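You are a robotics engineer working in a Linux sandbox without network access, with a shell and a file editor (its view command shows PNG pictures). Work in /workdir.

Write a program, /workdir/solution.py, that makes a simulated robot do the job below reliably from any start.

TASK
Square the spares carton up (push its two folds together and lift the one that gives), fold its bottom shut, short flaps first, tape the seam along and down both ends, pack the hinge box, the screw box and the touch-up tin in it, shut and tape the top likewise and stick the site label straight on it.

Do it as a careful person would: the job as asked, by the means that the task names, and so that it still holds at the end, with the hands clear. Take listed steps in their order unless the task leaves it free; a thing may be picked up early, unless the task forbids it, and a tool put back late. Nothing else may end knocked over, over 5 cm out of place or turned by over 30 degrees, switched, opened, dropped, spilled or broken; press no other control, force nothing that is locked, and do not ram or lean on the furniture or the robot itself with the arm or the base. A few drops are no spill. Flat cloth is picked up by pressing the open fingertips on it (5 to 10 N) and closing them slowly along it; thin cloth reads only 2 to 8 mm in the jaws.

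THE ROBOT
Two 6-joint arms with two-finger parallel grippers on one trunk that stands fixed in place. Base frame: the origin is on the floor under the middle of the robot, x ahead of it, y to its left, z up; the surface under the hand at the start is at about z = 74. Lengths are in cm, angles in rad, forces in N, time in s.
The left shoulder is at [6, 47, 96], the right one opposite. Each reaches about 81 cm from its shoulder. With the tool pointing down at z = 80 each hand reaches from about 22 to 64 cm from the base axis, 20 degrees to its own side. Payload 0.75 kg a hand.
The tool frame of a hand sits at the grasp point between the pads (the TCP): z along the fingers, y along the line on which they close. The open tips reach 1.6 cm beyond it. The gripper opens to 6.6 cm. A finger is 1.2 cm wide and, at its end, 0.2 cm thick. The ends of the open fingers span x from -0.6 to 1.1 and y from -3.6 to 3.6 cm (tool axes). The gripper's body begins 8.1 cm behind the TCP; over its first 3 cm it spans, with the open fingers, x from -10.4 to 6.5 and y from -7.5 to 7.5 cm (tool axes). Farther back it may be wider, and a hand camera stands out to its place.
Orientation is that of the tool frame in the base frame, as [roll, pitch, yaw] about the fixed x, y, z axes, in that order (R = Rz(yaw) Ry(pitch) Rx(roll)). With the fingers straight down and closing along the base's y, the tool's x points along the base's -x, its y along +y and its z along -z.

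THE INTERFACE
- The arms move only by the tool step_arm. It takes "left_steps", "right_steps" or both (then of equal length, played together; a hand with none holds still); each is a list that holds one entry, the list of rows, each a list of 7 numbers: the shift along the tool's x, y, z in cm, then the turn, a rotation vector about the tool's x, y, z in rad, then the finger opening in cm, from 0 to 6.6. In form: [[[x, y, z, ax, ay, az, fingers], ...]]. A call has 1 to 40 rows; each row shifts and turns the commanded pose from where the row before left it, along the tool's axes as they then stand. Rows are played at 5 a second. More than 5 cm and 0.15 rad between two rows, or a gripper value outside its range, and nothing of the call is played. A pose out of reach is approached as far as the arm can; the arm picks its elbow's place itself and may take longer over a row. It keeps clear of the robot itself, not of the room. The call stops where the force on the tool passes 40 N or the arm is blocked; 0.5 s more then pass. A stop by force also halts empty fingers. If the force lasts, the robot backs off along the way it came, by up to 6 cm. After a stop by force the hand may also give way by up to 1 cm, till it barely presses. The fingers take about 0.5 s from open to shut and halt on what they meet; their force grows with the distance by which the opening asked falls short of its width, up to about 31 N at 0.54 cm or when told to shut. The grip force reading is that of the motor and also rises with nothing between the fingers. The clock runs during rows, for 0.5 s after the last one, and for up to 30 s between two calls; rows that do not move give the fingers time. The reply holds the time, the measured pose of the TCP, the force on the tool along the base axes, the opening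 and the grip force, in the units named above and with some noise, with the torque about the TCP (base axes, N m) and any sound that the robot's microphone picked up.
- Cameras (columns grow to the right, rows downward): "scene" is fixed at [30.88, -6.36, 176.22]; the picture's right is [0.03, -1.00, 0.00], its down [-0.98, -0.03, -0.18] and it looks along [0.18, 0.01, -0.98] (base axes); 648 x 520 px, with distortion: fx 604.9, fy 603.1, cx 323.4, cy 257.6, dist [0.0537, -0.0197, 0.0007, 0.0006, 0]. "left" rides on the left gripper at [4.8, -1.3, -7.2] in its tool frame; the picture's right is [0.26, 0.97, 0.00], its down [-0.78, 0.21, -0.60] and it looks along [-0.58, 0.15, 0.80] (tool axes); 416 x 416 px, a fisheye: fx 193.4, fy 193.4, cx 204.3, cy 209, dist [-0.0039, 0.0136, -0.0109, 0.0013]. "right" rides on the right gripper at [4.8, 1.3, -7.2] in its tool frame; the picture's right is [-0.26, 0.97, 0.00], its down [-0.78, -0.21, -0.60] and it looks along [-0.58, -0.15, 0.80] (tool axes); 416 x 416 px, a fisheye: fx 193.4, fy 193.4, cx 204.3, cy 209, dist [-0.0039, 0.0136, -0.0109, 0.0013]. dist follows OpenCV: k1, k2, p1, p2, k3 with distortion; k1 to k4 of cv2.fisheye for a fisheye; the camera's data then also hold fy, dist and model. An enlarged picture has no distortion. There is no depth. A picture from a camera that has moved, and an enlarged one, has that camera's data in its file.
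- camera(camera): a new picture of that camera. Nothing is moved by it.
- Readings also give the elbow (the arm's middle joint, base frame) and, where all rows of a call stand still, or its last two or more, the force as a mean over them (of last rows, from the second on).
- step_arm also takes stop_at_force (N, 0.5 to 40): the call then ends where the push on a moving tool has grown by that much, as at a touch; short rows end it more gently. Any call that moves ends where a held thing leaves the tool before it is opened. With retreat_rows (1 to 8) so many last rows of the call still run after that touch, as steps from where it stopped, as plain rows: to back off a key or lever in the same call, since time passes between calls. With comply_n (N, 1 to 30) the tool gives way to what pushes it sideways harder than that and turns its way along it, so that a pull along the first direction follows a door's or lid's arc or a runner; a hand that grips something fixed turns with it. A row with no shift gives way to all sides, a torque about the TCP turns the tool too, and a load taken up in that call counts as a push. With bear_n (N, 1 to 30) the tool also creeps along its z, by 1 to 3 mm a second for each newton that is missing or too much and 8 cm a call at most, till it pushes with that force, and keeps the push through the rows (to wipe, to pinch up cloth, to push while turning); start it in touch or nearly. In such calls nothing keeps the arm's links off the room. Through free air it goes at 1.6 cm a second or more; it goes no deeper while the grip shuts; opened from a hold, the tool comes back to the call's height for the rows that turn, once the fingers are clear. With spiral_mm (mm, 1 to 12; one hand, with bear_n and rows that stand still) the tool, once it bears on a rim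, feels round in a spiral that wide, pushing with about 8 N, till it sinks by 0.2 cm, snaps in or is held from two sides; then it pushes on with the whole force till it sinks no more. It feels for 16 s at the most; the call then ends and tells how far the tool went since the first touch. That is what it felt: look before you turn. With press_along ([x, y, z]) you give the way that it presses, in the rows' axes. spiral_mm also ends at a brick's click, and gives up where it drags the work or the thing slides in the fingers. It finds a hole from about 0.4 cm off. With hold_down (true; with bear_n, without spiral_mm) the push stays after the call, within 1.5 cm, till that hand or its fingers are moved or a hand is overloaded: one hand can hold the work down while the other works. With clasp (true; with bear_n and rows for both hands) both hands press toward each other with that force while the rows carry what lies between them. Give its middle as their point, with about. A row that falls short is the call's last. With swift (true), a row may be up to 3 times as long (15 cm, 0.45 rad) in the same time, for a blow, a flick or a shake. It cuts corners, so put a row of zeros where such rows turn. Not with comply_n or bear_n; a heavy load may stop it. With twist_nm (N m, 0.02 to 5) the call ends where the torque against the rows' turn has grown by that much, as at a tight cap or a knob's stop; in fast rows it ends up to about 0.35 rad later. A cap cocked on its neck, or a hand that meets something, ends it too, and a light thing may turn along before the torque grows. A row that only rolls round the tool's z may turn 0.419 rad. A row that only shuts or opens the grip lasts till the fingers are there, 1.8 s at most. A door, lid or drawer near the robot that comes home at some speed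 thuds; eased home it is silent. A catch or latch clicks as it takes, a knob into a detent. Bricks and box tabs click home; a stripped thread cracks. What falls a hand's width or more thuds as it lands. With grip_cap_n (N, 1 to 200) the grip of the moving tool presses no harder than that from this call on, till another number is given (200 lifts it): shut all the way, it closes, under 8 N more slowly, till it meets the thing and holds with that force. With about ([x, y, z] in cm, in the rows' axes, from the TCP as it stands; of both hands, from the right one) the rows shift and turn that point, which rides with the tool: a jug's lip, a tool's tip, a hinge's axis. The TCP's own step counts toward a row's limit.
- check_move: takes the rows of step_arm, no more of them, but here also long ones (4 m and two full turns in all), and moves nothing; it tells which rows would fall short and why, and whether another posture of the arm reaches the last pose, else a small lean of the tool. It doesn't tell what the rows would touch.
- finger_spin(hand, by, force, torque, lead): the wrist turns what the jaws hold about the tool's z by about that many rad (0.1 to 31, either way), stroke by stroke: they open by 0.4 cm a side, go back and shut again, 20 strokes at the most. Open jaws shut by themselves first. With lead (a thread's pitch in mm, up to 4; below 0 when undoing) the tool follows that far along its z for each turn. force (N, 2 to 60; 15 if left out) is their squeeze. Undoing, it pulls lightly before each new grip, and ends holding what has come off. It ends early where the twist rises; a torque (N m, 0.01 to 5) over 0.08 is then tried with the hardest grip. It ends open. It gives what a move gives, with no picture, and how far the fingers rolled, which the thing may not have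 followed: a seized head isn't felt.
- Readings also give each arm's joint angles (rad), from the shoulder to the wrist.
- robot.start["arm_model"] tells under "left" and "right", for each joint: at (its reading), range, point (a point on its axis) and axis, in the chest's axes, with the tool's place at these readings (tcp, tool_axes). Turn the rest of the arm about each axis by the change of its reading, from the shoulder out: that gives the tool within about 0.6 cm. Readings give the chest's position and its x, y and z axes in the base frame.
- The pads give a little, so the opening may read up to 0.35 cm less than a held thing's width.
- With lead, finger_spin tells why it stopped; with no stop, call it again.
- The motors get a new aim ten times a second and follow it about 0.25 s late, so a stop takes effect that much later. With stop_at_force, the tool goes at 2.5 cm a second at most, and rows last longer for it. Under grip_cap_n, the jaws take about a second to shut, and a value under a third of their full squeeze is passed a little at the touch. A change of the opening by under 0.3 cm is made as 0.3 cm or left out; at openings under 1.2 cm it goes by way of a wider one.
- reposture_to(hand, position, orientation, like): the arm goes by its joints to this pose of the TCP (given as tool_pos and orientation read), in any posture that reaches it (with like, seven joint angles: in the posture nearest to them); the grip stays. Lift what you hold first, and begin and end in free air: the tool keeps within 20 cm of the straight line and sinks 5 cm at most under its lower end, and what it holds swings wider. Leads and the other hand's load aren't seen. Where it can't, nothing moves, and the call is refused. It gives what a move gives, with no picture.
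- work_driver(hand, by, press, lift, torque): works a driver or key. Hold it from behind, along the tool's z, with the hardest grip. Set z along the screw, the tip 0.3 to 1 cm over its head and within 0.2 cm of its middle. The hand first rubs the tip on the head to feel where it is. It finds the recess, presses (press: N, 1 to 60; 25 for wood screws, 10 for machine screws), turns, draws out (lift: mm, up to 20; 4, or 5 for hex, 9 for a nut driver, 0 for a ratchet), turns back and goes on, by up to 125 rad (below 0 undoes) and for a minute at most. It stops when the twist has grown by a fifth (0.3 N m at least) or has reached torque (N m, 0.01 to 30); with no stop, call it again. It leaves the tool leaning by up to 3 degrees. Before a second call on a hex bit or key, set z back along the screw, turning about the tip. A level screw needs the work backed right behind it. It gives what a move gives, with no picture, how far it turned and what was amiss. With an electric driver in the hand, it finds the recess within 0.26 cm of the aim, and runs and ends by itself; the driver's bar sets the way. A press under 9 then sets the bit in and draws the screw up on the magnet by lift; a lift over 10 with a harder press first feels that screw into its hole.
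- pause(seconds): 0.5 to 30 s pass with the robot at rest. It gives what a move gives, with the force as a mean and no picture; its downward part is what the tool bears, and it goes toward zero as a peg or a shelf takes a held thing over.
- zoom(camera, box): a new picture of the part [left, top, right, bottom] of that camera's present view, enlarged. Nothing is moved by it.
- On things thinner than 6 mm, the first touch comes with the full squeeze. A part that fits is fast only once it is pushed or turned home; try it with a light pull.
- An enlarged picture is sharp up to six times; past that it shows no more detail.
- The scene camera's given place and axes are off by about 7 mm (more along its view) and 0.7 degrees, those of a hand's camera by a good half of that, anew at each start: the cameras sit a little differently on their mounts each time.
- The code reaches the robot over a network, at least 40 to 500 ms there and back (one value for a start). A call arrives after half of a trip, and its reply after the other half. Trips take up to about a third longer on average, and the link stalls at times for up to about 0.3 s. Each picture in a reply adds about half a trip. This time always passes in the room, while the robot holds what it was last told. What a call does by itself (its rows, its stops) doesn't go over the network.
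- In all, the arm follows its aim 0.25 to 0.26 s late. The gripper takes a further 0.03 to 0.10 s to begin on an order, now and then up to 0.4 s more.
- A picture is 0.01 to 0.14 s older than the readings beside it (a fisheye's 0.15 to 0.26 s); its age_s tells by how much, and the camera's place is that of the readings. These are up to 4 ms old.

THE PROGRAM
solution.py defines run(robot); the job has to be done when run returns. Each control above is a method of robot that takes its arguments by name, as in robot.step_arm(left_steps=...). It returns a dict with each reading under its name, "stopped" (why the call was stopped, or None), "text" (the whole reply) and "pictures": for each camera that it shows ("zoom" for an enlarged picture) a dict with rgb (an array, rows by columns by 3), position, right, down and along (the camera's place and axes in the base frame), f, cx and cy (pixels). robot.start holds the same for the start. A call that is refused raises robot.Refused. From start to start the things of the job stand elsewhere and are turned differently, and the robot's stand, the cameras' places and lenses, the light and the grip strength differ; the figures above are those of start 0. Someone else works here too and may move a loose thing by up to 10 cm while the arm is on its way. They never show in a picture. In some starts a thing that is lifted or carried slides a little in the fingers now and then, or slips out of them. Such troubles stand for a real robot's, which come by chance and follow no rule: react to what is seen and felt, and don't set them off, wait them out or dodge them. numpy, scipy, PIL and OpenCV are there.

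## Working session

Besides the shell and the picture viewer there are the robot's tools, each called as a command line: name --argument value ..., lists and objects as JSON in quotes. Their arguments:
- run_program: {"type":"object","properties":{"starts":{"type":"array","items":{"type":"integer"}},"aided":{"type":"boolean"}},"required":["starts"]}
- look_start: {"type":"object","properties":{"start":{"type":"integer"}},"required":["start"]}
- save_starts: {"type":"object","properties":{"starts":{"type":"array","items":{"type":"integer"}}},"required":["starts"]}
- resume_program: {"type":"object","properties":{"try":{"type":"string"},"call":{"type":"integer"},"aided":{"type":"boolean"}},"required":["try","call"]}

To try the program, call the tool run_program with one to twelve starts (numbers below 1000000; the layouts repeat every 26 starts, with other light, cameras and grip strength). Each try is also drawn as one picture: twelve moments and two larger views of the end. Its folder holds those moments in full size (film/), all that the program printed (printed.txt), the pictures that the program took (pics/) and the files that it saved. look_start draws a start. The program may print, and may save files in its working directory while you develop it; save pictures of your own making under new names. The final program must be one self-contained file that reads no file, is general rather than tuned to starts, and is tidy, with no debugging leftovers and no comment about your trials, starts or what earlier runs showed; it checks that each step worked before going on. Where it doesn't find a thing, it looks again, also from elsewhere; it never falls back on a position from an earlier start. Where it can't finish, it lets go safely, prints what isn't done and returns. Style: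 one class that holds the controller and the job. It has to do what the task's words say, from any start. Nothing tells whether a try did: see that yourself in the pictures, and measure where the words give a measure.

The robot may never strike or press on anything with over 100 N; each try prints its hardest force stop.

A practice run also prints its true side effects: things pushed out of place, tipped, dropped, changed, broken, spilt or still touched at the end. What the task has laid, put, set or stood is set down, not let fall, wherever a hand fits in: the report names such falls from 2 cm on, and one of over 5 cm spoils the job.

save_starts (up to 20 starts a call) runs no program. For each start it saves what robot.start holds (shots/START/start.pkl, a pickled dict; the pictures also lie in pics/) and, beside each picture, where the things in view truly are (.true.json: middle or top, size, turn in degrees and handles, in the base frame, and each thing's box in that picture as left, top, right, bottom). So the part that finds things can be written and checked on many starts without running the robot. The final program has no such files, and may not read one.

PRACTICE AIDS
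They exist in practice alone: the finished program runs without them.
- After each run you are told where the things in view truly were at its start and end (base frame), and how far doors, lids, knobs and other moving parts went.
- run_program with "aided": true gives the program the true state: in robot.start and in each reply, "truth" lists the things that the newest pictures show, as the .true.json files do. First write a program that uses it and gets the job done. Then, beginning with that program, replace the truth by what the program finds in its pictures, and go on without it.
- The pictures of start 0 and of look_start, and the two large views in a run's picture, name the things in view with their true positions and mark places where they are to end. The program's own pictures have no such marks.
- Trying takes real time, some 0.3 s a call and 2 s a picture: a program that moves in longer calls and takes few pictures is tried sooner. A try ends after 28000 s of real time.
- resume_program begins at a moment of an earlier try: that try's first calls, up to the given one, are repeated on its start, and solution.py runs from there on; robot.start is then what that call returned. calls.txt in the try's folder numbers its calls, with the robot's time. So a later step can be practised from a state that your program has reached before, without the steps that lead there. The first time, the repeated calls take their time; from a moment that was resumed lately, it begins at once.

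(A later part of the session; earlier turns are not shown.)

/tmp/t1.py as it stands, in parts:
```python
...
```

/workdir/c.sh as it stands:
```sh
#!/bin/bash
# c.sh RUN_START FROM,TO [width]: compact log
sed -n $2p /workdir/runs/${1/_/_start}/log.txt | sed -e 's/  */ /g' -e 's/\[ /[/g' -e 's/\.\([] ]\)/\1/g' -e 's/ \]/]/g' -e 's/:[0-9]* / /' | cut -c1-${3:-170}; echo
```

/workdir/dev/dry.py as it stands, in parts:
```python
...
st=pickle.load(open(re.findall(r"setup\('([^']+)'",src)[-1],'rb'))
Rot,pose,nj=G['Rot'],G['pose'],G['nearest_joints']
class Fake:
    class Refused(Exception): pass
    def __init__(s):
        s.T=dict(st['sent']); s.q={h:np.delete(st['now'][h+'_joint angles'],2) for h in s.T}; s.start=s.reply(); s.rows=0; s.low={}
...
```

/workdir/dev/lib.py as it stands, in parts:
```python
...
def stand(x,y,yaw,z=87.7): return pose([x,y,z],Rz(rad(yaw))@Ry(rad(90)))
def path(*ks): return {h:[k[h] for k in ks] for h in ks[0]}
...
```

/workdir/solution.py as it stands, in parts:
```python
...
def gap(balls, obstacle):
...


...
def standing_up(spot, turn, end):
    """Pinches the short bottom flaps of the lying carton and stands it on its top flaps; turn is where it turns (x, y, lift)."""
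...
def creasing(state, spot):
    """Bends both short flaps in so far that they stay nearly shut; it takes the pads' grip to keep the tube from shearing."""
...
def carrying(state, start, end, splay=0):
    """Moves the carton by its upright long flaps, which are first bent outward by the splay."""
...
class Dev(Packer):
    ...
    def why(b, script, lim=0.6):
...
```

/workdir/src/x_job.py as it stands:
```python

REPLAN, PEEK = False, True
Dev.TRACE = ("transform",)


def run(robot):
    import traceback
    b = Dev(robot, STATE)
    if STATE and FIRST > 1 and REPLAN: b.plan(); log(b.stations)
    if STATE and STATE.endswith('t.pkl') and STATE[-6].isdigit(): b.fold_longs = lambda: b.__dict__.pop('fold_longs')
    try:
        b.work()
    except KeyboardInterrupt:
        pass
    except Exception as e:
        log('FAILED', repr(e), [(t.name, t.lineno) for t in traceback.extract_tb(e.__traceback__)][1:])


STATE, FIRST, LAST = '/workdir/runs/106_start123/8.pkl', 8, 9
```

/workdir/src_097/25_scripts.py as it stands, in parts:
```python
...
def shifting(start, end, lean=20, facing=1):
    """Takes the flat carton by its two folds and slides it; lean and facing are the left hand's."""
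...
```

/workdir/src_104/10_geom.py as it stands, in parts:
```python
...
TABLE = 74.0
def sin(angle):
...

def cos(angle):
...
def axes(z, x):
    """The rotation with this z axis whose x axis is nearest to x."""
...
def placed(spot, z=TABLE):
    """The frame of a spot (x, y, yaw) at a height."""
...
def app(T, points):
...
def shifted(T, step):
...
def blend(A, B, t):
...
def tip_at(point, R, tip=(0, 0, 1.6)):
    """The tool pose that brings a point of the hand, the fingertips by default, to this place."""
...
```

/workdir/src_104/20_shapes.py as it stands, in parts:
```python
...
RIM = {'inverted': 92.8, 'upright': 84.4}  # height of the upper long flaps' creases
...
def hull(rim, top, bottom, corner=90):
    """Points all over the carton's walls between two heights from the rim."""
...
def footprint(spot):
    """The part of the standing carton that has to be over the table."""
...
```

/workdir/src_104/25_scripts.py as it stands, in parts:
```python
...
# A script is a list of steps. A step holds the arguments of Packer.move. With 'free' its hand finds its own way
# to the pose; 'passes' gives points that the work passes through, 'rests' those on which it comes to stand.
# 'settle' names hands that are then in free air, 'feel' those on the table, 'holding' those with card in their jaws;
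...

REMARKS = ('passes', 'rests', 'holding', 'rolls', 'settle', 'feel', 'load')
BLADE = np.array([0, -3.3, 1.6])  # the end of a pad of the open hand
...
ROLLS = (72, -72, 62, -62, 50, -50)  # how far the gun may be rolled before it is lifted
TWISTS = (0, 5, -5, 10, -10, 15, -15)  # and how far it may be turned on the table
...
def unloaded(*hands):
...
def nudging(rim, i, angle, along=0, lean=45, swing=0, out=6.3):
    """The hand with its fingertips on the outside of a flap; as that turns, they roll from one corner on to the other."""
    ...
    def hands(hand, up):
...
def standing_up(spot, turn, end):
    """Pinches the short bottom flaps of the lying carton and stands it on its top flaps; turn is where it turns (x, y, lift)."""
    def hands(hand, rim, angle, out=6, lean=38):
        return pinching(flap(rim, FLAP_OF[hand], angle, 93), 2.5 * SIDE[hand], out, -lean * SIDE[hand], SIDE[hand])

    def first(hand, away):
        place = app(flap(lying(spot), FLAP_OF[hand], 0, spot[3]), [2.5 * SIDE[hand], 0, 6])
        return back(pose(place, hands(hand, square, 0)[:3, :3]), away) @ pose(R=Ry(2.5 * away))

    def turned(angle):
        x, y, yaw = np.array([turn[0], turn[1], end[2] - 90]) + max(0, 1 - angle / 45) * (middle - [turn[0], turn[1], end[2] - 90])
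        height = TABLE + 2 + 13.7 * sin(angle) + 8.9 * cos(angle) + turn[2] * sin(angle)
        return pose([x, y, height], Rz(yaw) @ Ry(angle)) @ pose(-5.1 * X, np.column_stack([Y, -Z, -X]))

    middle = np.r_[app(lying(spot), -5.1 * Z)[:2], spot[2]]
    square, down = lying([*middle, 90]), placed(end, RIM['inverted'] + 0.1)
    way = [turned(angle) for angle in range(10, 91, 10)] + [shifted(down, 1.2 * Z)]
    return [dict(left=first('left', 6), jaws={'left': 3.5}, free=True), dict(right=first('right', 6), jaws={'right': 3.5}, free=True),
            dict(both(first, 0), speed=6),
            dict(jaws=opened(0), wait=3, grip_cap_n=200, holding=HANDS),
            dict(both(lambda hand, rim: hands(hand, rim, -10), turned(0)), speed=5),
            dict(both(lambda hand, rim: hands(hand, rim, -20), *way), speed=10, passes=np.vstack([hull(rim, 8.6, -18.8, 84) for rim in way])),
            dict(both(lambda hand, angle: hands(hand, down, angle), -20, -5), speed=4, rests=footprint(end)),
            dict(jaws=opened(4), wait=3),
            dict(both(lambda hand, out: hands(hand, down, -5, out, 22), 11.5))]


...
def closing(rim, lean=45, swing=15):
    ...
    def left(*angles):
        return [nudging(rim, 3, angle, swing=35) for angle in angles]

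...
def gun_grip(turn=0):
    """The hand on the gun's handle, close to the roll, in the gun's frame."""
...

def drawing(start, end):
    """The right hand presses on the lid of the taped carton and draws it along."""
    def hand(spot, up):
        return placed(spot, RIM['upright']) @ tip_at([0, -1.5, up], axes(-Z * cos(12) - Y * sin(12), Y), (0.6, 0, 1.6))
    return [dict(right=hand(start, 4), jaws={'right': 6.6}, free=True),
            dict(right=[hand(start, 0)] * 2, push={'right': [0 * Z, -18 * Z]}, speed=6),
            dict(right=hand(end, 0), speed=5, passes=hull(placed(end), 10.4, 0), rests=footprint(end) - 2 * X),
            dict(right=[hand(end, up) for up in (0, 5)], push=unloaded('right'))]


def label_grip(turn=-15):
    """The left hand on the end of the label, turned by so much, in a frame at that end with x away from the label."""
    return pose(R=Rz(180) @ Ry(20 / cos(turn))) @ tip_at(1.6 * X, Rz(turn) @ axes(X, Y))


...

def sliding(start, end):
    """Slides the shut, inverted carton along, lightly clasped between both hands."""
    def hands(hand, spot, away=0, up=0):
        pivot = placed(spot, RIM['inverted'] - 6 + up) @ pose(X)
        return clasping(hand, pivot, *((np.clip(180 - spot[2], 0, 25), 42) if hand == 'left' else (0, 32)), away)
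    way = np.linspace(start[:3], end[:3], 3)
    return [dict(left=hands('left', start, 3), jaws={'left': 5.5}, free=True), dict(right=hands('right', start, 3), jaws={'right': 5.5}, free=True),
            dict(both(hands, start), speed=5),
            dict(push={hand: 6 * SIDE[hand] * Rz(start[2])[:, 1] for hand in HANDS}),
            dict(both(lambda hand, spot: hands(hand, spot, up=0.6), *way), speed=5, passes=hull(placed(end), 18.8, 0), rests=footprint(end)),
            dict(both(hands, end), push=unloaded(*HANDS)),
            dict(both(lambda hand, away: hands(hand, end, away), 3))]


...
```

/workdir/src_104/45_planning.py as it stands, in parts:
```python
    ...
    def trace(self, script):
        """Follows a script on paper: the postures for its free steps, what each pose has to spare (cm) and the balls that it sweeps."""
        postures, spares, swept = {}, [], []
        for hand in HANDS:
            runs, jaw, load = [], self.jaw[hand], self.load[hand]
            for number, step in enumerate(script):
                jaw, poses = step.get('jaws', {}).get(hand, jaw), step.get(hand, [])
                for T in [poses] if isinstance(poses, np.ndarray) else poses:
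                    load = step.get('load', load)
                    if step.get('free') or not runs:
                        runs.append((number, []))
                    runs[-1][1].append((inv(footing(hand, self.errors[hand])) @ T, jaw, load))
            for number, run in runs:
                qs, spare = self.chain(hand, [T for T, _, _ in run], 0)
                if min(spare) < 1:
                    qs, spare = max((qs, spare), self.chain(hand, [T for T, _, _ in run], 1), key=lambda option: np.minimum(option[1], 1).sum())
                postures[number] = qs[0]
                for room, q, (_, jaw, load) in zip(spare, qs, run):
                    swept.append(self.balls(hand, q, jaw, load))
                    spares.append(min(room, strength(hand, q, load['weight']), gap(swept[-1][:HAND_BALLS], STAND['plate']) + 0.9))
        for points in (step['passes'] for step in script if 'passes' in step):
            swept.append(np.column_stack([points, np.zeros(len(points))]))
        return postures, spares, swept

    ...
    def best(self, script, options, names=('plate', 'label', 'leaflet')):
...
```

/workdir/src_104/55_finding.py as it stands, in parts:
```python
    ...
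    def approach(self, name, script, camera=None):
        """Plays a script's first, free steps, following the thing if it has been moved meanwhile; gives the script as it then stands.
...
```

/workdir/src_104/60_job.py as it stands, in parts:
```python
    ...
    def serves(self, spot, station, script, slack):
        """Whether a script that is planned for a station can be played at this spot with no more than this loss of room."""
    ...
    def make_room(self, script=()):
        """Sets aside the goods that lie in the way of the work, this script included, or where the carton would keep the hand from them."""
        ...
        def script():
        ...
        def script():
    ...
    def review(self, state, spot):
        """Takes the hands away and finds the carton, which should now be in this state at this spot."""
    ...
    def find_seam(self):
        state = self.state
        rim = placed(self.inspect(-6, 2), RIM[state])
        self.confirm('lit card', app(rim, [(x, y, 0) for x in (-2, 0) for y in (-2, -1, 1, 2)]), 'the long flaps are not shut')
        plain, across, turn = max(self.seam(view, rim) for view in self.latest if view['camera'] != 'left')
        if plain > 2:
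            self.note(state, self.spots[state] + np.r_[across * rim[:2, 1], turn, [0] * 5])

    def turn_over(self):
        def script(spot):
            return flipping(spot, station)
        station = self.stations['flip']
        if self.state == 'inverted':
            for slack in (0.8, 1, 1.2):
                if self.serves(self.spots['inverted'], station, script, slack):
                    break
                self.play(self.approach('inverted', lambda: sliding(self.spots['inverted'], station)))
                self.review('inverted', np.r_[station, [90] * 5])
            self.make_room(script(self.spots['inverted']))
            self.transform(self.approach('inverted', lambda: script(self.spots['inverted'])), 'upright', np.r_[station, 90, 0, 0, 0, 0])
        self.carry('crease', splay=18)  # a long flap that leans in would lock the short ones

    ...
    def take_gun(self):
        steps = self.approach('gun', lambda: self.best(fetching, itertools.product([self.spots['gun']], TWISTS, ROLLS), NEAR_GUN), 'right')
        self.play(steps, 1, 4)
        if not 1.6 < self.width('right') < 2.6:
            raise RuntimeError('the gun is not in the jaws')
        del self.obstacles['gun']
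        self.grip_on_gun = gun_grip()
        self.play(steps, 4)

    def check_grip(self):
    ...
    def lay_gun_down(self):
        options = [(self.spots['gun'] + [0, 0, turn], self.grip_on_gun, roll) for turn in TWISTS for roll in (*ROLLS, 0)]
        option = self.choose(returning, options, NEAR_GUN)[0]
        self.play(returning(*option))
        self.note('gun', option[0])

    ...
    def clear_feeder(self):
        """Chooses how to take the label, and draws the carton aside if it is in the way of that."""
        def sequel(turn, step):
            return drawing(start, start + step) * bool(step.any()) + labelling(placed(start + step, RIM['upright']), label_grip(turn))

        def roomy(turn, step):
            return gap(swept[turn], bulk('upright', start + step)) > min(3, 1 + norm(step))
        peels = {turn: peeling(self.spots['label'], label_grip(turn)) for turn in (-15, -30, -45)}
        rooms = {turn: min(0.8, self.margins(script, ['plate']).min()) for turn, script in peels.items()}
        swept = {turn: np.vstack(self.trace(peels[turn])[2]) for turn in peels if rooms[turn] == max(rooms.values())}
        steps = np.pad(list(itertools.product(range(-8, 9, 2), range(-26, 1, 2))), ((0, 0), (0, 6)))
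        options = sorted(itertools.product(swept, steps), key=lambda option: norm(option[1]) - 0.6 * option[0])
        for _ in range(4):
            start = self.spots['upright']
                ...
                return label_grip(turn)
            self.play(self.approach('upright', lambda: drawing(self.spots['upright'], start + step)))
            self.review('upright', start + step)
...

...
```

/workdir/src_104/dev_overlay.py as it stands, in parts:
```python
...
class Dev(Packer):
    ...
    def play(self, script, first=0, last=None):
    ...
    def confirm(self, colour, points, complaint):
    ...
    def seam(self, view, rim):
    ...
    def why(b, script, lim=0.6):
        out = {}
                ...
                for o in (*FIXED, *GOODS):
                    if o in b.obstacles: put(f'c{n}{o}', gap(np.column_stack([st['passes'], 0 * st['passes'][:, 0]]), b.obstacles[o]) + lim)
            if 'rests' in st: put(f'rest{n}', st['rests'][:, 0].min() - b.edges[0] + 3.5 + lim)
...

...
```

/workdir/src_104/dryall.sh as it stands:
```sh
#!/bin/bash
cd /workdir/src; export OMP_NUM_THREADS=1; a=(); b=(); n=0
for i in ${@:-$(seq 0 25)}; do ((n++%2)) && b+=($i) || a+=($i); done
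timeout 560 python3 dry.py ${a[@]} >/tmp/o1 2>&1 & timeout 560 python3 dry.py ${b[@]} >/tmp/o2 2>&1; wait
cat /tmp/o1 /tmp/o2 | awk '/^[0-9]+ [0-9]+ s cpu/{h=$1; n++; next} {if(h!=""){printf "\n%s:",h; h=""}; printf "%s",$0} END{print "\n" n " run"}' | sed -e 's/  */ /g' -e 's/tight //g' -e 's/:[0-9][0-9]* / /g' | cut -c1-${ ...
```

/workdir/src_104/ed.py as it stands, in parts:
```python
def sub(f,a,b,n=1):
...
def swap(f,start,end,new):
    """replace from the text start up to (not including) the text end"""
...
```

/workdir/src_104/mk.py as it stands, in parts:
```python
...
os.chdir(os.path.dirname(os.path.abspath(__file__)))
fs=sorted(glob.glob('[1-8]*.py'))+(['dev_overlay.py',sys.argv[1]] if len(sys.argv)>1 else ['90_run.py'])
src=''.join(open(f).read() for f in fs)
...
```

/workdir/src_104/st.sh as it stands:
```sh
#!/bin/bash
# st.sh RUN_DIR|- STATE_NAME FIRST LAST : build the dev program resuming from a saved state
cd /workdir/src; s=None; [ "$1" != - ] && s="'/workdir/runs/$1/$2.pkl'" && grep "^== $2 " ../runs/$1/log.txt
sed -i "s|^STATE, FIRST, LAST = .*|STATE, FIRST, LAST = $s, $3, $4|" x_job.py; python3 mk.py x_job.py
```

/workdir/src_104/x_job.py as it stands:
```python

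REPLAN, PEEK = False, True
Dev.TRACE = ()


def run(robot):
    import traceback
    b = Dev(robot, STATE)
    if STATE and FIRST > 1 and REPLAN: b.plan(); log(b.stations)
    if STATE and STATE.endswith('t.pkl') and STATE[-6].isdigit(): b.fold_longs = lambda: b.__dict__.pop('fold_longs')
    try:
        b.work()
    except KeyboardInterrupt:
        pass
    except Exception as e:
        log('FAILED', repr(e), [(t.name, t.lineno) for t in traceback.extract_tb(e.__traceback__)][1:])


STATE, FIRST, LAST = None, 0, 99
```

```bash
cd /workdir; ./c.sh 104_44 160,215 200 | grep -v "^ T"; python3 cl.py 104 106 101; sed -n 240,262p src/25_scripts.py
```

```text
[174] fold_longs R p[37.6 -11.2 104] e[-0.1 0.1 -0.4] F[-5 -6 -1] w3.55
 find inverted share [0.84] [37.8 -11.2 148.3 87.5 73.7 73.1 0.8 -0] true [37 -10.6 149 87.7 74.5 74 -0.4 0.1]
[178] fold_longs L p[34.8 1.5 99.1] e[0.3 0.1 -0] F[-1 4 0] w3.94
[179] fold_longs L p[34.8 1.4 99.1] e[0.3 0.1 0] F[-3 5 0] w0.26
[180] fold_longs R p[38.9 -9.7 94.8] e[0.1 -0 0.2] F[1 1 2] w3.55
[181] fold_longs R p[38.9 -9.6 94.8] e[0.1 0.1 0.2] F[-0 0 10] w5.92
[182] fold_longs R p[39 -10 90.7] e[0.2 -0.3 -0.3] F[1 0 0] w6.28
[183] fold_longs L p[33 -1.3 98.2] e[0.3 0.2 0.1] F[-2 6 7] w0.27
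[184] fold_longs L p[32.7 -1.6 98.2] e[0 -0 0.1] F[-0 3 4] w0.27 R p[38.8 -9.8 90.5] e[0 -0.1 -0.4] F[-0 -2 -0] w2.81
[185] fold_longs R p[37 -12.8 105.6] e[0.1 -0.2 0.3] F[0 1 -3] w3.1
[186] fold_longs R p[31.4 -23.8 101.6] e[0.2 -0.2 0.1] F[4 4 1] w0.0
[187] fold_longs L p[31.4 -3.8 95] e[0 -0.2 0.2] F[-0 3 6] w0.27
[188] fold_longs L p[32.5 -2 97.7] e[0.2 0 0.1] F[1 -7 -3] w0.26
[189] fold_longs L p[32.5 -2 97.7] e[0.2 0.1 0.1] F[2 -8 -2] w2.95
[190] fold_longs L p[26.9 -0.6 99.8] e[0.1 -0.1 0.2] F[1 -7 -2] w2.95
 find inverted share [0.8 0.8] [38 -10.8 147.8 87.2 79.9 81.8 -0.9 34] true [37 -10.3 148 87.8 82.3 88.5 -0.4 32.9]
[194] fold_longs L p[43.5 -1.3 100.3] e[0.2 0.1 -0] F[-5 6 -1] w0.0
[195] fold_longs R p[31.7 -22.6 92.6] e[-0.3 0.2 0.3] F[0 0 2] w0.0
[196] fold_longs L p[39.8 -7.4 95.5] e[0.5 0.1 0.9] F[1 2 8] w0.0 R p[33.6 -20.4 92.2] e[0 -0.1 -0.1] F[-6 -4 1] w0.0
[197] fold_longs L p[39.1 -7.7 94.6] e[-0.2 -0.2 0.1] F[3 -5 25] w0.0
[198] fold_longs R p[33.8 -20.1 100.2] e[0.1 -0.2 -0.2] F[-4 -4 -2] w0.0
[199] fold_longs L p[38.1 -7.8 93.9] e[-1.1 -0.3 -0.7] F[-1 3 24] w0.0 R p[37.4 -14.8 96] e[0.2 -0.2 1.4] F[-10 -12 37] w0.0
[200] fold_longs L p[40.7 -4.3 101] e[-1.4 -0.9 0.9] F[5 -10 3] w0.0
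[201] fold_longs L p[34.7 -5.1 100.1] e[-0.3 -0.2 0.2] F[0 -2 3] w4.54
[202] fold_longs L p[32.6 -7.8 94.6] e[-0.6 0 -0.1] F[-5 6 17] w4.51
[203] fold_longs L p[32.3 -8.2 94.6] e[-0.9 -0.4 -0] F[-1 -5 30] w4.51 R p[35.6 -20.1 99.8] e[0 -0.1 -0.4] F[4 4 -1] w0.0
[204] inspect R p[40.9 -17 108.9] e[0.2 -0.1 -0.2] F[-6 -6 -4] w6.55
 find inverted share [0.82] [39.5 -9.3 145.1 88.4 90 90 90 90] true [38.7 -8.7 145 87.7 90 90 90.3 48.8]
 confirm lit card 00990099
 seam right [0.99 -3 0]
 seam scene [0.32 -2.52 -4]
== 6t call 207 t 492
[208] tape L p[32.3 -8.2 94.6] e[-0.9 -0.4 -0] F[-1 -4 31] w4.51
[209] take_gun R p[41.4 -54.4 86.1] e[0.2 0.4 -0.2] F[7 -0 -2] w5.46
[210] take_gun R p[41.3 -54.8 82.2] e[0 0.1 -0.1] F[1 0 2] w5.46
 find gun share [0.95] [44.8 -53.5 -5] true [44.6 -53.1 -5]
[212] take_gun R p[41.2 -54.9 82.2] e[-0.1 0 -0.1] F[0 1 2] w5.46
[213] take_gun R p[41.3 -55 76.3] e[0 -0.1 0] F[1 1 2] w5.46
[214] take_gun R p[41.3 -55.1 76.3] e[0.1 -0.1 -0] F[3 -1 4] w2.22
[215] take_gun R p[41.3 -54.8 87] e[0 0.2 0.2] F[5 -4 -9] w2.19 roller [-43.5 28.5 -7.3] aim [-43.7 28.8 -7.5] s-6
 slip [0.42 0.42 0.44 0.4 0.33 0.13] roller [0.11 0 -1.93] swing 5.8
 gun in hand (age 0) centre [0.1 0.3 -0.7] handle [0.1 0.3 -0.9] pivot -0.9
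 style {'heel' 0, 'near': 6, 'far': (165, 0)}
[218] tape R p[41.2 -35.2 121.4] e[-0.3 0.3 -0.4] F[5 1 -1] w2.19 roller [-5.4 8.1 36.3] aim [-5.9 8.2 36.9] s-160
[220] tape R p[66.8 -27.4 91.5] e[-0.4 0.3 -1.2] F[-9 -2 -1] w2.19 roller [-15.4 0.2 -6] aim [-16 0 -5] s154
 slip [0.75 0.73 0.75 0.73 0.74 0.16] roller [0.11 0 -1.68] swing 5.3
 gun in hand (age 0) centre [0.5 -0.3 -0.9] handle [0.4 -0.3 -1.1] pivot -1.0
 style {'heel' 0, 'near': 6, 'far': (165, 0)}
[223] lay_tape R p[66.6 -27.5 90.2] e[0.2 -0.3 -0] F[-0 0 -1] w2.19 roller [-14.8 0.2 -4.8] aim [-14.4 0 -4.7] s162
 NOTE 224 heard rip
[224] lay_tape R p[65.9 -26.6 89.5] e[0.1 0.2 -0] F[7 -4 -2] w2.19 roller [-13.6 -0.2 -4.6] aim [-13.6 0 -4.5] s165
 cell 2 0 0 0 rip
 NOTE 225 heard rip
[225] lay_tape R p[65.9 -26.5 91.7] e[0 0.2 -0.1] F[15 -5 -11] w2.19 roller [-13.6 -0.2 -2.7] aim [-13.6 -0 -2.2] s164
 cell 3 0 0 0 rip
 NOTE 226 heard rip

101_27 inv 88.8 L e0.2,0.4,0.1 F-2,1,26 R e-0.1,0.1,0.1 F-1,2,21 | up e-0.0,-0.4,0.1 | hold e0.3,0.3,0.0 moved 0.0,0.0,0 99999999
101_33 inv 88.5 L e-0.2,-0.3,0.2 F-2,-1,29 R e-0.1,0.2,0.1 F-1,7,23 | up e-0.2,-0.3,0.2 | hold e0.2,0.3,0.1 moved -0.1,0.1,0 99999999
101_33 upr 88.4 L e0.2,0.4,0.2 F5,-2,25 R e-0.0,0.2,0.1 F2,13,24 | up e0.1,-0.2,0.1 | hold e0.2,0.0,0.0 moved -0.2,0.3,0 99999999
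101_36 inv 87.7 L e0.1,-0.0,0.0 F-1,1,23 R e-0.1,0.1,0.1 F-0,2,22 | up e-0.0,-0.5,0.1 | hold e0.2,0.1,0.0 moved -0.1,0.0,0 99999999
101_36 upr 87.9 L e-0.2,-0.2,0.0 F-9,3,19 R e0.1,0.3,0.1 F2,13,26 | up e-0.1,-0.4,0.4 | hold e0.1,-0.0,0.0 moved -0.1,0.1,-1 99994499
101_39 inv 87.9 L e0.2,0.0,0.0 F1,1,28 R e-0.2,0.1,0.1 F-2,-1,20 | up e0.1,-0.4,-0.4 | hold e0.4,0.3,0.0 moved -0.0,1.0,0 99999999
101_44 inv 87.8 L e0.2,0.5,0.1 F-1,-1,25 R e-0.1,0.2,0.1 F-1,1,22 | up e0.0,-0.2,0.2 | hold e0.3,0.5,0.0 moved -0.2,-0.1,-1 99999999
101_44 upr 88.0 L e0.0,0.0,0.1 F-4,2,21 R e-0.2,0.2,0.1 F2,15,25 | up e0.1,-0.4,0.3 | hold e-0.0,-0.4,-0.1 moved -0.1,0.2,0 99999999
101_50 inv 87.7 L e-0.1,-0.1,0.0 F-5,1,23 R e0.0,0.1,0.0 F-1,2,22 | up e-0.2,-0.2,0.5 | hold e0.3,0.2,-0.1 moved -0.0,0.2,-1 99999999
101_71 inv 87.7 L e-0.3,-0.5,0.0 F-4,-0,21 R e0.1,0.1,0.1 F-2,1,23 | up e0.1,-0.2,0.6 | hold e0.3,0.3,-0.1 moved 0.1,0.1,0 99999999
101_71 upr 87.9 L e0.3,0.6,0.0 F-1,1,25 R e-0.0,-0.1,0.1 F2,8,19 | up e-0.2,-0.4,0.3 | hold e0.0,-0.2,-0.1 moved -0.1,0.1,0 99999999
104_27 inv 89.6 L e-0.5,-0.8,0.0 F-1,-3,26 R e-0.1,0.1,0.2 F0,4,23 | up e-0.1,-0.3,0.2 | hold e0.1,0.3,0.0 moved 0.1,0.6,0 99999999
104_27 upr 89.9 L e0.2,0.4,0.1 F-1,-1,26 R e0.1,0.2,0.1 F2,14,25 | up e0.1,-0.2,0.3 | hold e0.2,0.1,0.0 moved -0.1,0.2,0 99999999
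104_33 inv 89.6 L e-0.1,-0.2,0.1 F0,-2,28 R e-0.1,0.3,0.1 F-0,4,22 | up e0.1,-0.2,0.4 | hold e0.2,0.4,0.0 moved -0.1,0.3,0 99999999
104_33 upr 89.3 L e-0.5,-0.7,0.1 F-5,2,20 R e0.0,0.1,0.1 F2,11,23 | up e-0.2,-0.1,0.5 | hold e0.0,0.0,0.0 moved -0.1,0.1,0 99999999
104_36 inv 87.8 L e0.4,0.3,0.0 F5,-2,22 R e0.0,0.0,0.0 F-2,-1,21 | up e-0.1,-0.4,0.1 | hold e0.2,0.1,0.0 moved -0.2,0.8,0 99999999
104_36 upr 88.1 L e-0.3,-0.6,0.1 F-7,1,20 R e-0.3,0.2,0.1 F4,16,28 | up e-0.1,-0.3,0.2 | hold e0.1,-0.0,0.0 moved -0.1,0.2,-1 49994449
104_40 inv 89.3 L e-0.3,-0.3,0.0 F3,-3,29 R e-0.2,0.3,0.1 F-0,6,24 | up e-0.3,-0.3,0.2 | hold e-0.1,0.3,0.0 moved -0.1,0.9,0 98669999
104_40 upr 89.3 L e0.1,0.4,0.0 F-4,-0,22 R e0.1,0.3,0.1 F4,16,28 | up e-0.0,-0.1,0.3 | hold e0.1,0.1,-0.1 moved -0.2,0.1,0 99999999
104_44 inv 87.8 L e0.8,0.8,-0.7 F2,-2,24 R e-0.3,0.1,1.4 F2,15,37 | up e0.7,1.5,0.9 | hold e0.6,0.8,0.0 moved -0.6,-2.3,-3 00990099
104_50 inv 87.7 L e-0.4,-0.7,0.0 F-8,1,25 R e-0.1,0.1,0.1 F-0,2,22 | up e-0.1,-0.3,0.3 | hold e0.2,0.0,-0.1 moved 0.0,0.1,-1 99999999
104_50 upr 88.0 L e-0.2,-0.1,0.0 F-11,4,19 R e0.1,0.3,0.0 F3,12,23 | up e-0.1,-0.3,0.5 | hold e0.1,-0.3,-0.1 moved -0.1,0.1,0 99999999
106_109 inv 87.7 L e-0.2,-0.9,0.1 F1,-2,23 R e0.2,0.1,0.1 F-1,-1,21 | up e-0.1,-0.3,0.2 | hold e0.3,0.2,-0.1 moved -0.1,0.8,0 99999999
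106_123 inv 88.9 L e0.0,0.0,0.0 F-0,-1,29 R e-0.3,0.1,0.1 F1,4,22 | up e0.0,-0.2,0.0 | hold e0.1,0.2,-0.1 moved -0.0,0.2,0 95665586
def tucking(rim, rest):
    """The right hand's spread fingers hold both short flaps down while the left hand folds the left long flap over them."""
    def pinch(angle):
        return pinching(flap(rim, 3, angle), 9.5, 6.3, 65)

    def wedge(up, across=-2, lean=12):
        return rim @ tip_at([0, across, up], axes(-Z * cos(lean) - Y * sin(lean), Y))
    flare = (8.95 - 8.6 * sin(rest)) / math.tan(math.radians(21))
    return [dict(left=back(pinch(0), 6), jaws={'left': 4}, free=True), dict(right=wedge(10, 0), jaws={'right': 3.5}, free=True),
            dict(left=pinch(0), speed=8),
            dict(jaws={'left': 0}, wait=3, grip_cap_n=200, holding=['left']),
            dict(right=[wedge(4), wedge(8.6 * cos(rest) - 0.4 - flare)], speed=8),
            dict(jaws={'right': 6.6}, wait=4),
            dict(right=wedge(-flare - 1.2), speed=3),
            dict(left=[pinch(angle) for angle in (11, 22, 33)], push={'left': -5 * Z}, speed=5, holding=['left']),
            dict(jaws={'right': 3}, push={'left': -2.5 * Z}, wait=2),
            dict(right=[wedge(-1.5, 0.5, 4), wedge(11, 1.5)], speed=10),
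            dict(right=nudging(rim, 2, -25, 1, out=8.4), jaws={'right': 0}, free=True),
            dict(left=[pinch(angle) for angle in (46, 59, 71)], push={'left': -2.5 * Z}, speed=6),
            dict(left=[pinch(angle) for angle in (55, 40)], push=unloaded('left'), speed=6),
            dict(jaws={'left': 3}, wait=3),
            dict(left=back(pinch(40), 6))]
```

```bash
cd /workdir/src; cat > /tmp/e1.py <<'E'
from ed import *
f='25_scripts.py'
sub(f,"""# to the pose; 'passes' gives points that the work passes through, 'rests' those on which it comes to stand.""","""# to the pose; 'passes' gives points that the work passes through, give or take its 'sway', 'rests' those on which it comes to stand.""")
sub(f,"REMARKS = ('passes', 'rests',","REMARKS = ('passes', 'sway', 'rests',")
sub(f,"""speed=10, passes=np.vstack([hull(rim, 8.6, -18.8, 84) for rim in way])),""","""speed=10,
                 passes=np.vstack([hull(rim, 8.6, -18.8, corner) for rim in way for corner in (77, 90)]), sway=1.5),""")
sub(f,"return [nudging(rim, 3, angle, swing=35) for angle in angles]","return [nudging(rim, 3, angle, 0, 38, 35, 5.9) for angle in angles]")
swap(f,"def drawing(start, end):","def label_grip",'''def drawing(state, start, end):
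    """The right hand presses on the lid of the taped carton and draws it along; bottom up, that works only along the seam."""
    def hand(spot, up):
        return placed(spot, RIM[state]) @ tip_at([0, -1.5, up], axes(-Z * cos(12) - Y * sin(12), Y), (0.6, 0, 1.6))
    return [dict(right=hand(start, 4), jaws={'right': 6.6}, free=True),
            dict(right=[hand(start, 0)] * 2, push={'right': [0 * Z, (-18 if state == 'upright' else -8) * Z]}, speed=6),
            dict(right=hand(end, 0), speed=5, passes=hull(placed(end), RIM[state] - TABLE, 0), rests=footprint(end) - 2 * X),
            dict(right=[hand(end, up) for up in (0, 5)], push=unloaded('right'))]


''')
f='45_planning.py'
sub(f,"""        for points in (step['passes'] for step in script if 'passes' in step):
            swept.append(np.column_stack([points, np.zeros(len(points))]))
""","""        swept += [np.insert(step['passes'], 3, step.get('sway', 0), axis=1) for step in script if 'passes' in step]
""")
f='60_job.py'
sub(f,"""            for slack in (0.8, 1, 1.2):
                if self.serves(self.spots['inverted'], station, script, slack):
                    break
                self.play(self.approach('inverted', lambda: sliding(self.spots['inverted'], station)))
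""","""            for slack, shifting in zip((0.8, 0.9, 1, 1.2), (sliding, functools.partial(drawing, 'inverted')) * 2):
                if self.serves(self.spots['inverted'], station, script, slack):
                    break
                self.play(self.approach('inverted', lambda: shifting(self.spots['inverted'], station)))
""")
sub(f,"return drawing(start, start + step) *","return drawing('upright', start, start + step) *")
sub(f,"lambda: drawing(self.spots['upright'], start + step)","lambda: drawing('upright', self.spots['upright'], start + step)")
sub(f,"""        self.confirm('lit card', app(rim, [(x, y, 0) for x in (-2, 0) for y in (-2, -1, 1, 2)]), 'the long flaps are not shut')
""","""        for side in (-1, 1):
            self.confirm('lit card', app(rim, [(x, side * y, 0) for x in (-2, 0) for y in (1, 2)]), 'the long flaps are not shut')
""")
sub(f,"""        del self.obstacles['gun']
        self.grip_on_gun = gun_grip()
""","""        del self.obstacles['gun']
        self.stations.setdefault(('gun', self.state), self.spots['gun'])
        self.grip_on_gun = gun_grip()
""")
sub(f,"""        options = [(self.spots['gun'] + [0, 0, turn], self.grip_on_gun, roll) for turn in TWISTS for roll in (*ROLLS, 0)]
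""","""        home = np.r_[self.stations['gun', self.state][:2], self.stations['gun', 'inverted'][2]]
        options = [(home + [0, 0, turn], self.grip_on_gun, roll) for turn in TWISTS for roll in (*ROLLS, 0)]
""")
sub('x_job.py',"b.fold_longs = lambda: b.__dict__.pop('fold_longs')","b.fold_longs = lambda: (b.__dict__.pop('fold_longs'), b.find_seam())\n    if STATE and FIRST > 6: b.stations.setdefault(('gun', 'inverted'), b.spots['gun'])")
sub('x_job.py','Dev.TRACE = ("transform",)','Dev.TRACE = ()')
sub('dev_overlay.py',"0 * st['passes'][:, 0]]","0 * st['passes'][:, 0] + st.get('sway', 0)]")
E
PYTHONPATH=. python3 /tmp/e1.py; cat ed.py; ./st.sh - - 0 99; ./dryall.sh
```

```text
def sub(f,a,b,n=1):
    f='/workdir/src/'+f; s=open(f).read(); assert s.count(a)>=1,(f,a)
    if n==1: assert s.count(a)==1,(f,a,s.count(a))
    open(f,'w').write(s.replace(a,b))
def swap(f,start,end,new):
    """replace from the text start up to (not including) the text end"""
    f='/workdir/src/'+f; s=open(f).read(); i=s.index(start); j=s.index(end,i+1) if end else len(s); open(f,'w').write(s[:i]+new+s[j:])

12: turn_over r1j4=0.5 r2j4=0.4 r4j4=0.6 TROUBLE the work is out of reach [('turn_over', 1951), ('approach', 1620)] FAILED repeatedly
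24: turn_over r1j4=0.5 r2j4=0.4 r4j4=0.6 TROUBLE the work is out of reach [('turn_over', 1951), ('approach', 1620)] FAILED repeatedly
13: turn_over r1j4=0.5 r2j4=0.4 r4j4=0.6 TROUBLE the work is out of reach [('turn_over', 1951), ('approach', 1620)] FAILED repeatedly
19: stand_up c5plate=0.0
23: TROUBLE the goods are still in the way [('make_room', 1735)] FAILED repeatedly
26 run
```

```bash
cd /tmp; cat > t2.py <<'E'
import sys; sys.path.insert(0,'/workdir')
import solution as S, numpy as np
from solution import *
for n in (12,13,24,0,5,19,23):
    b=S.Dev(None,f'/tmp/dry/{n}/2.pkl'); at=b.stations
    print(n,{k:v.round(1) for k,v in at.items()})
    for d in ((0,0,0),(0.3,-1,3.5),(1,1,-4),(-1,-1,-4)):
        print('   ',d,b.why(sliding(at['shut','inverted']+d,at['flip']),1.9))
E
python3 t2.py; grep -v "^\[" /tmp/dry/23/log.txt | tail -12 | cut -c1-200; sed -n 1,120p /workdir/src/10_geom.py | grep -n "LIMITS\|FIXED\|STAND" 
```

```text
12 {('shut', 'inverted'): array([ 42.6,  -6. , 140.9]), ('shut', 'upright'): array([ 44.3,  -9.9, 143. ]), 'square': array([ 43.5, -10.4,   3.2,  -1.2]), ('crease', 'inverted'): array([39.2, -2. , 94.2, 32.3, -3. ,  2.3]), 'flip': array([ 41.8, -10. , 175.5]), ('crease', 'upright'): array([39.9, -1.8, 89.9])}
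    (0, 0, 0) r1j4=0.5 r2j4=0.4 r4j4=0.6 c4hinge box=-1.6
    (0.3, -1, 3.5) c4hinge box=-1.6
    (1, 1, -4) r1j6=-0.0 r2j6=0.1 r4j6=-22.5 r4sing=1.9 r5j6=-21.9 r6j6=-21.2 c4hinge box=-1.6
    (-1, -1, -4) r1j6=-0.0 r2j6=0.1 r4j6=-22.5 r5j6=-21.9 r6j6=-21.2 c4hinge box=-1.6
13 {('shut', 'inverted'): array([ 42.6,  -6. , 140.9]), ('shut', 'upright'): array([ 44.4,  -9.6, 142.7]), 'square': array([44.4, -6.3, -0.1,  7.9]), ('crease', 'inverted'): array([39. , -2. , 87.6, 37.4, -5.6,  1. ]), 'flip': array([ 41.8, -10. , 175.5]), ('crease', 'upright'): array([39.9, -1.8, 89.9])}
    (0, 0, 0) r1j4=0.5 r2j4=0.4 r4j4=0.6
    (0.3, -1, 3.5) 
    (1, 1, -4) r1j6=-0.0 r2j6=0.1 r4j6=-22.5 r4sing=1.9 r5j6=-21.9 r6j6=-21.2
    (-1, -1, -4) r1j6=-0.0 r2j6=0.1 r4j6=-22.5 r5j6=-21.9 r6j6=-21.2
24 {('shut', 'inverted'): array([ 42.6,  -6. , 140.9]), ('shut', 'upright'): array([ 44.3,  -9.9, 143. ]), 'square': array([45.1, -7. ,  0.5,  1. ]), ('crease', 'inverted'): array([39., -2., 90., 38., -2.,  1.]), 'flip': array([ 41.8, -10. , 175.5]), ('crease', 'upright'): array([39.9, -1.8, 89.9])}
    (0, 0, 0) r1j4=0.5 r2j4=0.4 r4j4=0.6
    (0.3, -1, 3.5) 
    (1, 1, -4) r1j6=-0.0 r2j6=0.1 r4j6=-22.5 r4sing=1.9 r5j6=-21.9 r6j6=-21.2
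    (-1, -1, -4) r1j6=-0.0 r2j6=0.1 r4j6=-22.5 r5j6=-21.9 r6j6=-21.2
0 {('shut', 'inverted'): array([ 38., -11., 148.]), ('shut', 'upright'): array([ 44. , -10.9, 144.6]), 'square': array([ 45.2, -12.4,  -0.8,   2.5]), ('crease', 'inverted'): array([39., -2., 90., 38., -2.,  1.]), 'flip': array([ 40., -10., 175.]), ('crease', 'upright'): array([39.9, -1.8, 89.9])}
    (0, 0, 0) 
    (0.3, -1, 3.5) 
    (1, 1, -4) 
    (-1, -1, -4) 
5 {('shut', 'inverted'): array([ 38., -11., 148.]), ('shut', 'upright'): array([ 38.3, -14. , 138.2]), 'square': array([ 44.4, -14.1,   2.9,   8.7]), ('crease', 'inverted'): array([36.9, -5. , 86.4, 38.3, -7.4,  0.8]), 'flip': array([ 36.9, -10.2, 178.5]), ('crease', 'upright'): array([37.1, -4. , 83.9])}
    (0, 0, 0) 
    (0.3, -1, 3.5) 
    (1, 1, -4) 
    (-1, -1, -4) 
19 {('shut', 'inverted'): array([ 38., -11., 148.]), ('shut', 'upright'): array([ 42.2, -10.6, 139.5]), 'square': array([ 44.2, -13.5,  10.9,   9.9]), ('crease', 'inverted'): array([ 30.9,  10.1,  84.1,  31.7, -13.2,  -0.4]), 'flip': array([ 36.3, -10.5, 179.1]), ('crease', 'upright'): array([36.2, -2.2, 96. ])}
    (0, 0, 0) c4screw box=-0.3
    (0.3, -1, 3.5) c4screw box=-0.3
    (1, 1, -4) c4screw box=-0.3
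    (-1, -1, -4) c4screw box=-0.3
23 {('shut', 'inverted'): array([ 38., -11., 148.]), ('shut', 'upright'): array([ 44. , -11. , 144.6]), 'square': array([ 43.4, -19.4,   1.8,   5.8]), ('crease', 'inverted'): array([ 38.1,   6.9,  83.5,  31.2, -14.9,  -0.5]), 'flip': array([ 37.6, -11.8, 176.5]), ('crease', 'upright'): array([38. , -3.6, 81.8])}
    (0, 0, 0) 
    (0.3, -1, 3.5) 
    (1, 1, -4) 
    (-1, -1, -4) 
== 2 call 2 t 5
(25.7, np.float64(29.25)) {('shut', 'inverted'): array([ 38., -11., 148.]), ('shut', 'upright'): array([ 43.97, -10.96, 144.6 ]), 'square': array([ 43.38, -19.36,   1.85,   5.76]), ('crease', 'inverte
#### 2 make_room t=5 cpu=213 mem=115
TROUBLE the goods are still in the way [('make_room', 1735)]
       T 
  identify flat [] [ 52.2 -27.4 -36. ] true None
TROUBLE the goods are still in the way [('make_room', 1735)]
       T 
  identify flat [] [ 52.2 -27.4 -36. ] true None
TROUBLE the goods are still in the way [('make_room', 1735)]
       T 
FAILED repeatedly
```

```bash
cd /workdir/src; cat > /tmp/e1.py <<'E'
from ed import *
f='25_scripts.py'
sub(f,"way = [turned(angle) for angle in range(10, 91, 10)] + [shifted(down, 1.2 * Z)]","way = [turned(angle) for angle in range(10, 90, 10)] + [blend(turned(90), shifted(down, 1.2 * Z), t) for t in np.linspace(0, 1, 4)]")
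sub(f,'''def sliding(start, end):
    """Slides the shut, inverted carton along, lightly clasped between both hands."""''','''def sliding(start, end, roll=0, slope=32):
    """Turns the shut, inverted carton and slides it across, lightly clasped between both hands; roll and slope are the right one's."""''')
sub(f,"if hand == 'left' else (0, 32)), away)","if hand == 'left' else (roll, slope)), away)")
f='60_job.py'
swap(f,"""        station = self.stations['flip']
""","            self.make_room(script(self.spots['inverted']))","""
        def across(spot):
            return self.best(sliding, itertools.product([spot], [station], (0, -12, 12), (32, 42, 22)))

        def along(spot):
            return drawing('inverted', spot, station)
        station = self.stations['flip']
        if self.state == 'inverted':
            for slack, shifting in ((0.8, across), (0.9, along), (1, across), (1.2, along)):
                if self.serves(self.spots['inverted'], station, script, slack):
                    break
                self.play(self.approach('inverted', lambda: shifting(self.spots['inverted'])))
                self.review('inverted', np.r_[station, [90] * 5])
""")
E
PYTHONPATH=. python3 /tmp/e1.py; ./st.sh - - 0 99; ./dryall.sh 12 13 24 19 23 5 21 16 8 9; cd /tmp;  python3 t1.py | sed 's/c5[a-z]* box=[-0-9.]*//g; s/c5tin=[-0-9.]*//g' | grep -E "^(12|13|19|23|5|21|16|8|9) "
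```

```text
23: TROUBLE the goods are still in the way [('make_room', 1735)] FAILED repeatedly
19: stand_up c5plate=0.0
10 run
5 [52. 13.  3.] 25.7 [37.9 -5.9 92.  32.7 -2.5  1.6] | [0.8 2.6 2.4] | r5sing=1.1 |  |  
8 [54. 15. -1.] 25.7 [39.  -3.3 89.5 37.1 -3.3  1.9] | [0.4 3.5 2.6] |  |  | 
9 [50. 23.  0.] 25.7 [39.  -2.  87.3 37.5 -1.6  0.9] | [1.5 3.9 2.7] | r5sing=1.0 |  | 
12 [ 63.   5. -21.] 35.7 [39.2 -2.  94.2 32.3 -3.   2.3] | [1.3 4.7 1.8] | r5sing=1.3 |  |  
13 [61. 14.  6.] 35.7 [39.  -2.  87.6 37.4 -5.6  1. ] | [1.8 4.  1.8] | r5sing=1.7 |  | 
16 [56. 10. 32.] 20.7 [38.1 -1.9 89.9 34.4 -6.7  1. ] | [0.6 4.9 3.5] | r5sing=1.7 |  | 
19 [52.  8.  8.] 20.7 [ 30.9  10.1  84.1  31.7 -13.2  -0.4] | [-0.2  3.3  1.5] | r5sing=0.7 c5plate=0.0 c5label=-0.2 |  | r1reach=1.5   
21 [56.  8.  0.] 25.7 [39.2 -6.4 95.3 31.9 -5.5  2.3] | [0.9 1.9 2.1] | l6reach=1.7 l8reach=1.9 r5sing=1.3 |  |  
23 [56.  1. -5.] 25.7 [ 38.1   6.9  83.5  31.2 -14.9  -0.5] | [-0.   2.3  1.7] | l5reach=1.5 r4j6=1.9 r5sing=0.9 r6reach=1.6 r8reach=1.9 c5label=0.0 |  | r1reach=1.7   
```

```bash
cd /tmp; cat > t3.py <<'E'
import sys; sys.path.insert(0,'/workdir')
import solution as S, numpy as np
from solution import *
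for n in map(int,sys.argv[1:]):
    b=S.Dev(None,f'/tmp/dry/{n}/2.pkl'); at=b.stations; v=at['crease','inverted']
    print(n,b.spots['label'],at['square'].round(1),v.round(1))
    for v in (v,np.array([38,-6,92,32,-10,1]),np.array([36,-5,92,33,-12,1]),np.array([35,-2,90,33,-12,0])):
        s=standing_up(np.r_[at['square'][:3], 76], v[3:], v[:3])
        P=s[5]['passes'].reshape(12,-1,3)
        print('  ',v.round(1),np.round([gap(np.insert(p,3,0,axis=1),b.obstacles['label']) for p in P],1),b.why(s[4:],1.9).replace('box',''),'|',b.why(creasing('inverted',np.r_[v[:3],90])+carrying('inverted',v,at['shut','inverted']),1.9))
E
python3 t3.py 19 23 5 8 21 16 | sed 's/c[15][a-z]* =[-0-9.]*//g; s/c[15]tin=[-0-9.]*//g;s/c5[a-z]* box=[-0-9.]*//g'
```

```text
19 [51.7  8.   8. ] [ 44.2 -13.5  10.9   9.9] [ 30.9  10.1  84.1  31.7 -13.2  -0.4]
   [ 30.9  10.1  84.1  31.7 -13.2  -0.4] [1.3 1.8 3.8 5.8 6.2 5.4 5.3 6.2 7.2 4.8 4.6 5.7] r1sing=0.7 c1plate=0.0 c1label=-0.2    | r6reach=1.5 c10hinge box=-1.3 c10screw box=-1.5 c10tin=-1.0
   [ 38  -6  92  32 -10   1] [ 0.3  0.6  1.9  4.   4.8  4.   2.7  4.1  6.3  4.2  2.  -0.2] r1sing=0.6 c1label=-1.7   | c10screw box=-1.5 c10tin=-1.7
   [ 36  -5  92  33 -12   1] [0.8 1.  2.8 4.4 5.  4.4 3.3 4.1 6.  4.3 3.  1.7] r1j6=-0.1 r1sing=0.6 c1label=-0.7    | c10screw box=-1.5 c10tin=-1.5
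   [ 35  -2  90  33 -12   0] [0.9 1.  2.8 4.1 4.6 4.  3.3 4.1 5.8 4.1 3.  1.9] r1j6=1.7 r1sing=0.6 c1label=-0.6    | c10hinge box=-0.4 c10screw box=-1.5 c10tin=-1.6
23 [55.9  1.4 -5. ] [ 43.4 -19.4   1.8   5.8] [ 38.1   6.9  83.5  31.2 -14.9  -0.5]
   [ 38.1   6.9  83.5  31.2 -14.9  -0.5] [1.5 2.5 4.3 5.7 5.9 4.8 5.  6.7 8.8 6.8 5.2 3.7] l1reach=1.5 r0j6=1.9 r1sing=0.9 r2reach=1.6 r4reach=1.9 c1label=0.0    | r6reach=1.7 c10hinge box=-1.3 c10screw box=-0.4 c10tin=-1.7
   [ 38  -6  92  32 -10   1] [0.  1.  3.7 6.4 7.  5.6 5.5 7.2 9.4 7.4 5.4 3.3] r0j6=1.9 r1sing=0.7 c1label=-1.5    | c10hinge box=-1.3 c10tin=-1.2
   [ 36  -5  92  33 -12   1] [0.4 1.5 3.  5.6 6.2 5.1 4.6 6.3 8.5 7.5 6.4 5.3] r0j6=1.9 r1sing=0.7 c1label=-1.1    | c10hinge box=-1.3 c10tin=-1.7
   [ 35  -2  90  33 -12   0] [0.5 1.5 2.6 4.9 5.4 4.1 4.  5.9 8.1 7.5 6.8 6.1] r0j6=1.9 r1sing=0.8 c1label=-1.0    | c10hinge box=-1.3 c10tin=-1.7
5 [52.  13.2  3. ] [ 44.4 -14.1   2.9   8.7] [37.9 -5.9 92.  32.7 -2.5  1.6]
   [37.9 -5.9 92.  32.7 -2.5  1.6] [5.6 2.6 2.6 3.3 4.5 3.9 2.3 3.1 5.4 3.7 2.4 2.5] r1sing=1.1   | c10hinge box=-1.3 c10screw box=-1.5
   [ 38  -6  92  32 -10   1] [7.3 5.9 6.5 7.6 7.7 6.8 6.5 7.6 9.  6.7 4.5 2.6] r1sing=1.0   | c10hinge box=-1.3 c10screw box=-1.5
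   [ 36  -5  92  33 -12   1] [ 7.8  6.8  7.5  8.4  8.6  7.9  7.5  8.5 10.   7.5  5.   2.7] r1sing=0.9   | c10hinge box=-1.1 c10screw box=-1.5
   [ 35  -2  90  33 -12   0] [ 7.8  6.9  7.6  8.3  8.4  7.8  7.5  8.5 10.   6.9  4.1  2.7] r1sing=1.0   | c10hinge box=-1.1 c10screw box=-1.5
8 [53.5 14.7 -1. ] [43.6 -9.  -4.1 11.9] [39.  -3.3 89.5 37.1 -3.3  1.9]
   [39.  -3.3 89.5 37.1 -3.3  1.9] [4.4 2.6 1.9 2.6 3.2 3.2 2.3 2.  2.8 2.4 2.2 2.1]  | 
   [ 38  -6  92  32 -10   1] [ 5.9  5.6  7.3  9.   9.3  8.4  8.5  9.8 11.2  8.9  6.7  4.4]  | 
   [ 36  -5  92  33 -12   1] [ 6.3  6.4  8.2 10.  10.3  9.6  9.5 10.5 12.1  9.8  7.3  4.9] r1sing=1.9 | 
   [ 35  -2  90  33 -12   0] [ 6.3  6.5  8.3  9.9 10.2  9.6  9.6 10.5 12.   9.1  6.2  4.1]  | 
21 [55.5  8.   0. ] [ 43.9 -15.2  -1.4   4.6] [39.2 -6.4 95.3 31.9 -5.5  2.3]
   [39.2 -6.4 95.3 31.9 -5.5  2.3] [ 2.5  2.4  4.1  7.2  8.   6.8  6.4  7.8 10.   7.6  5.2  2.8] l2reach=1.7 l4reach=1.9 r1sing=1.3   | c10hinge box=-1.3 c10screw box=-1.5
   [ 38  -6  92  32 -10   1] [3.6 3.6 5.  6.5 7.  5.8 5.7 7.4 9.6 7.5 5.5 3.4] r1sing=1.3   | c10hinge box=-1.3 c10screw box=-1.5
   [ 36  -5  92  33 -12   1] [4.  4.1 5.7 6.9 7.1 6.1 5.8 7.2 9.2 7.6 6.5 5.4] r1sing=1.2   | c10hinge box=-1.3 c10screw box=-1.5
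   [ 35  -2  90  33 -12   0] [4.1 4.1 5.5 6.6 6.6 5.7 5.6 7.  9.  7.4 6.7 6. ] r1sing=1.3   | c10hinge box=-1.3 c10screw box=-1.5
16 [56.3  9.8 32. ] [ 44.1 -11.4  -3.3   4.9] [38.1 -1.9 89.9 34.4 -6.7  1. ]
   [38.1 -1.9 89.9 34.4 -6.7  1. ] [2.1 2.1 4.2 5.8 6.1 5.1 4.5 5.9 7.8 5.8 4.  2.5] r1sing=1.7   | c10screw box=-1.5
   [ 38  -6  92  32 -10   1] [ 2.5  3.9  6.6  8.6  8.8  8.   8.2  9.8 11.7  9.3  6.9  4.5] r1sing=1.7  | c10screw box=-1.5
   [ 36  -5  92  33 -12   1] [ 3.   4.3  6.8  8.7  8.9  8.1  8.5 10.  11.9  9.8  7.8  5.7] r1sing=1.6   | c10screw box=-1.5
   [ 35  -2  90  33 -12   0] [ 3.1  4.3  6.6  8.3  8.3  7.6  8.2  9.8 11.7  9.4  7.1  5.7] r1sing=1.7   | c10screw box=-1.5
```

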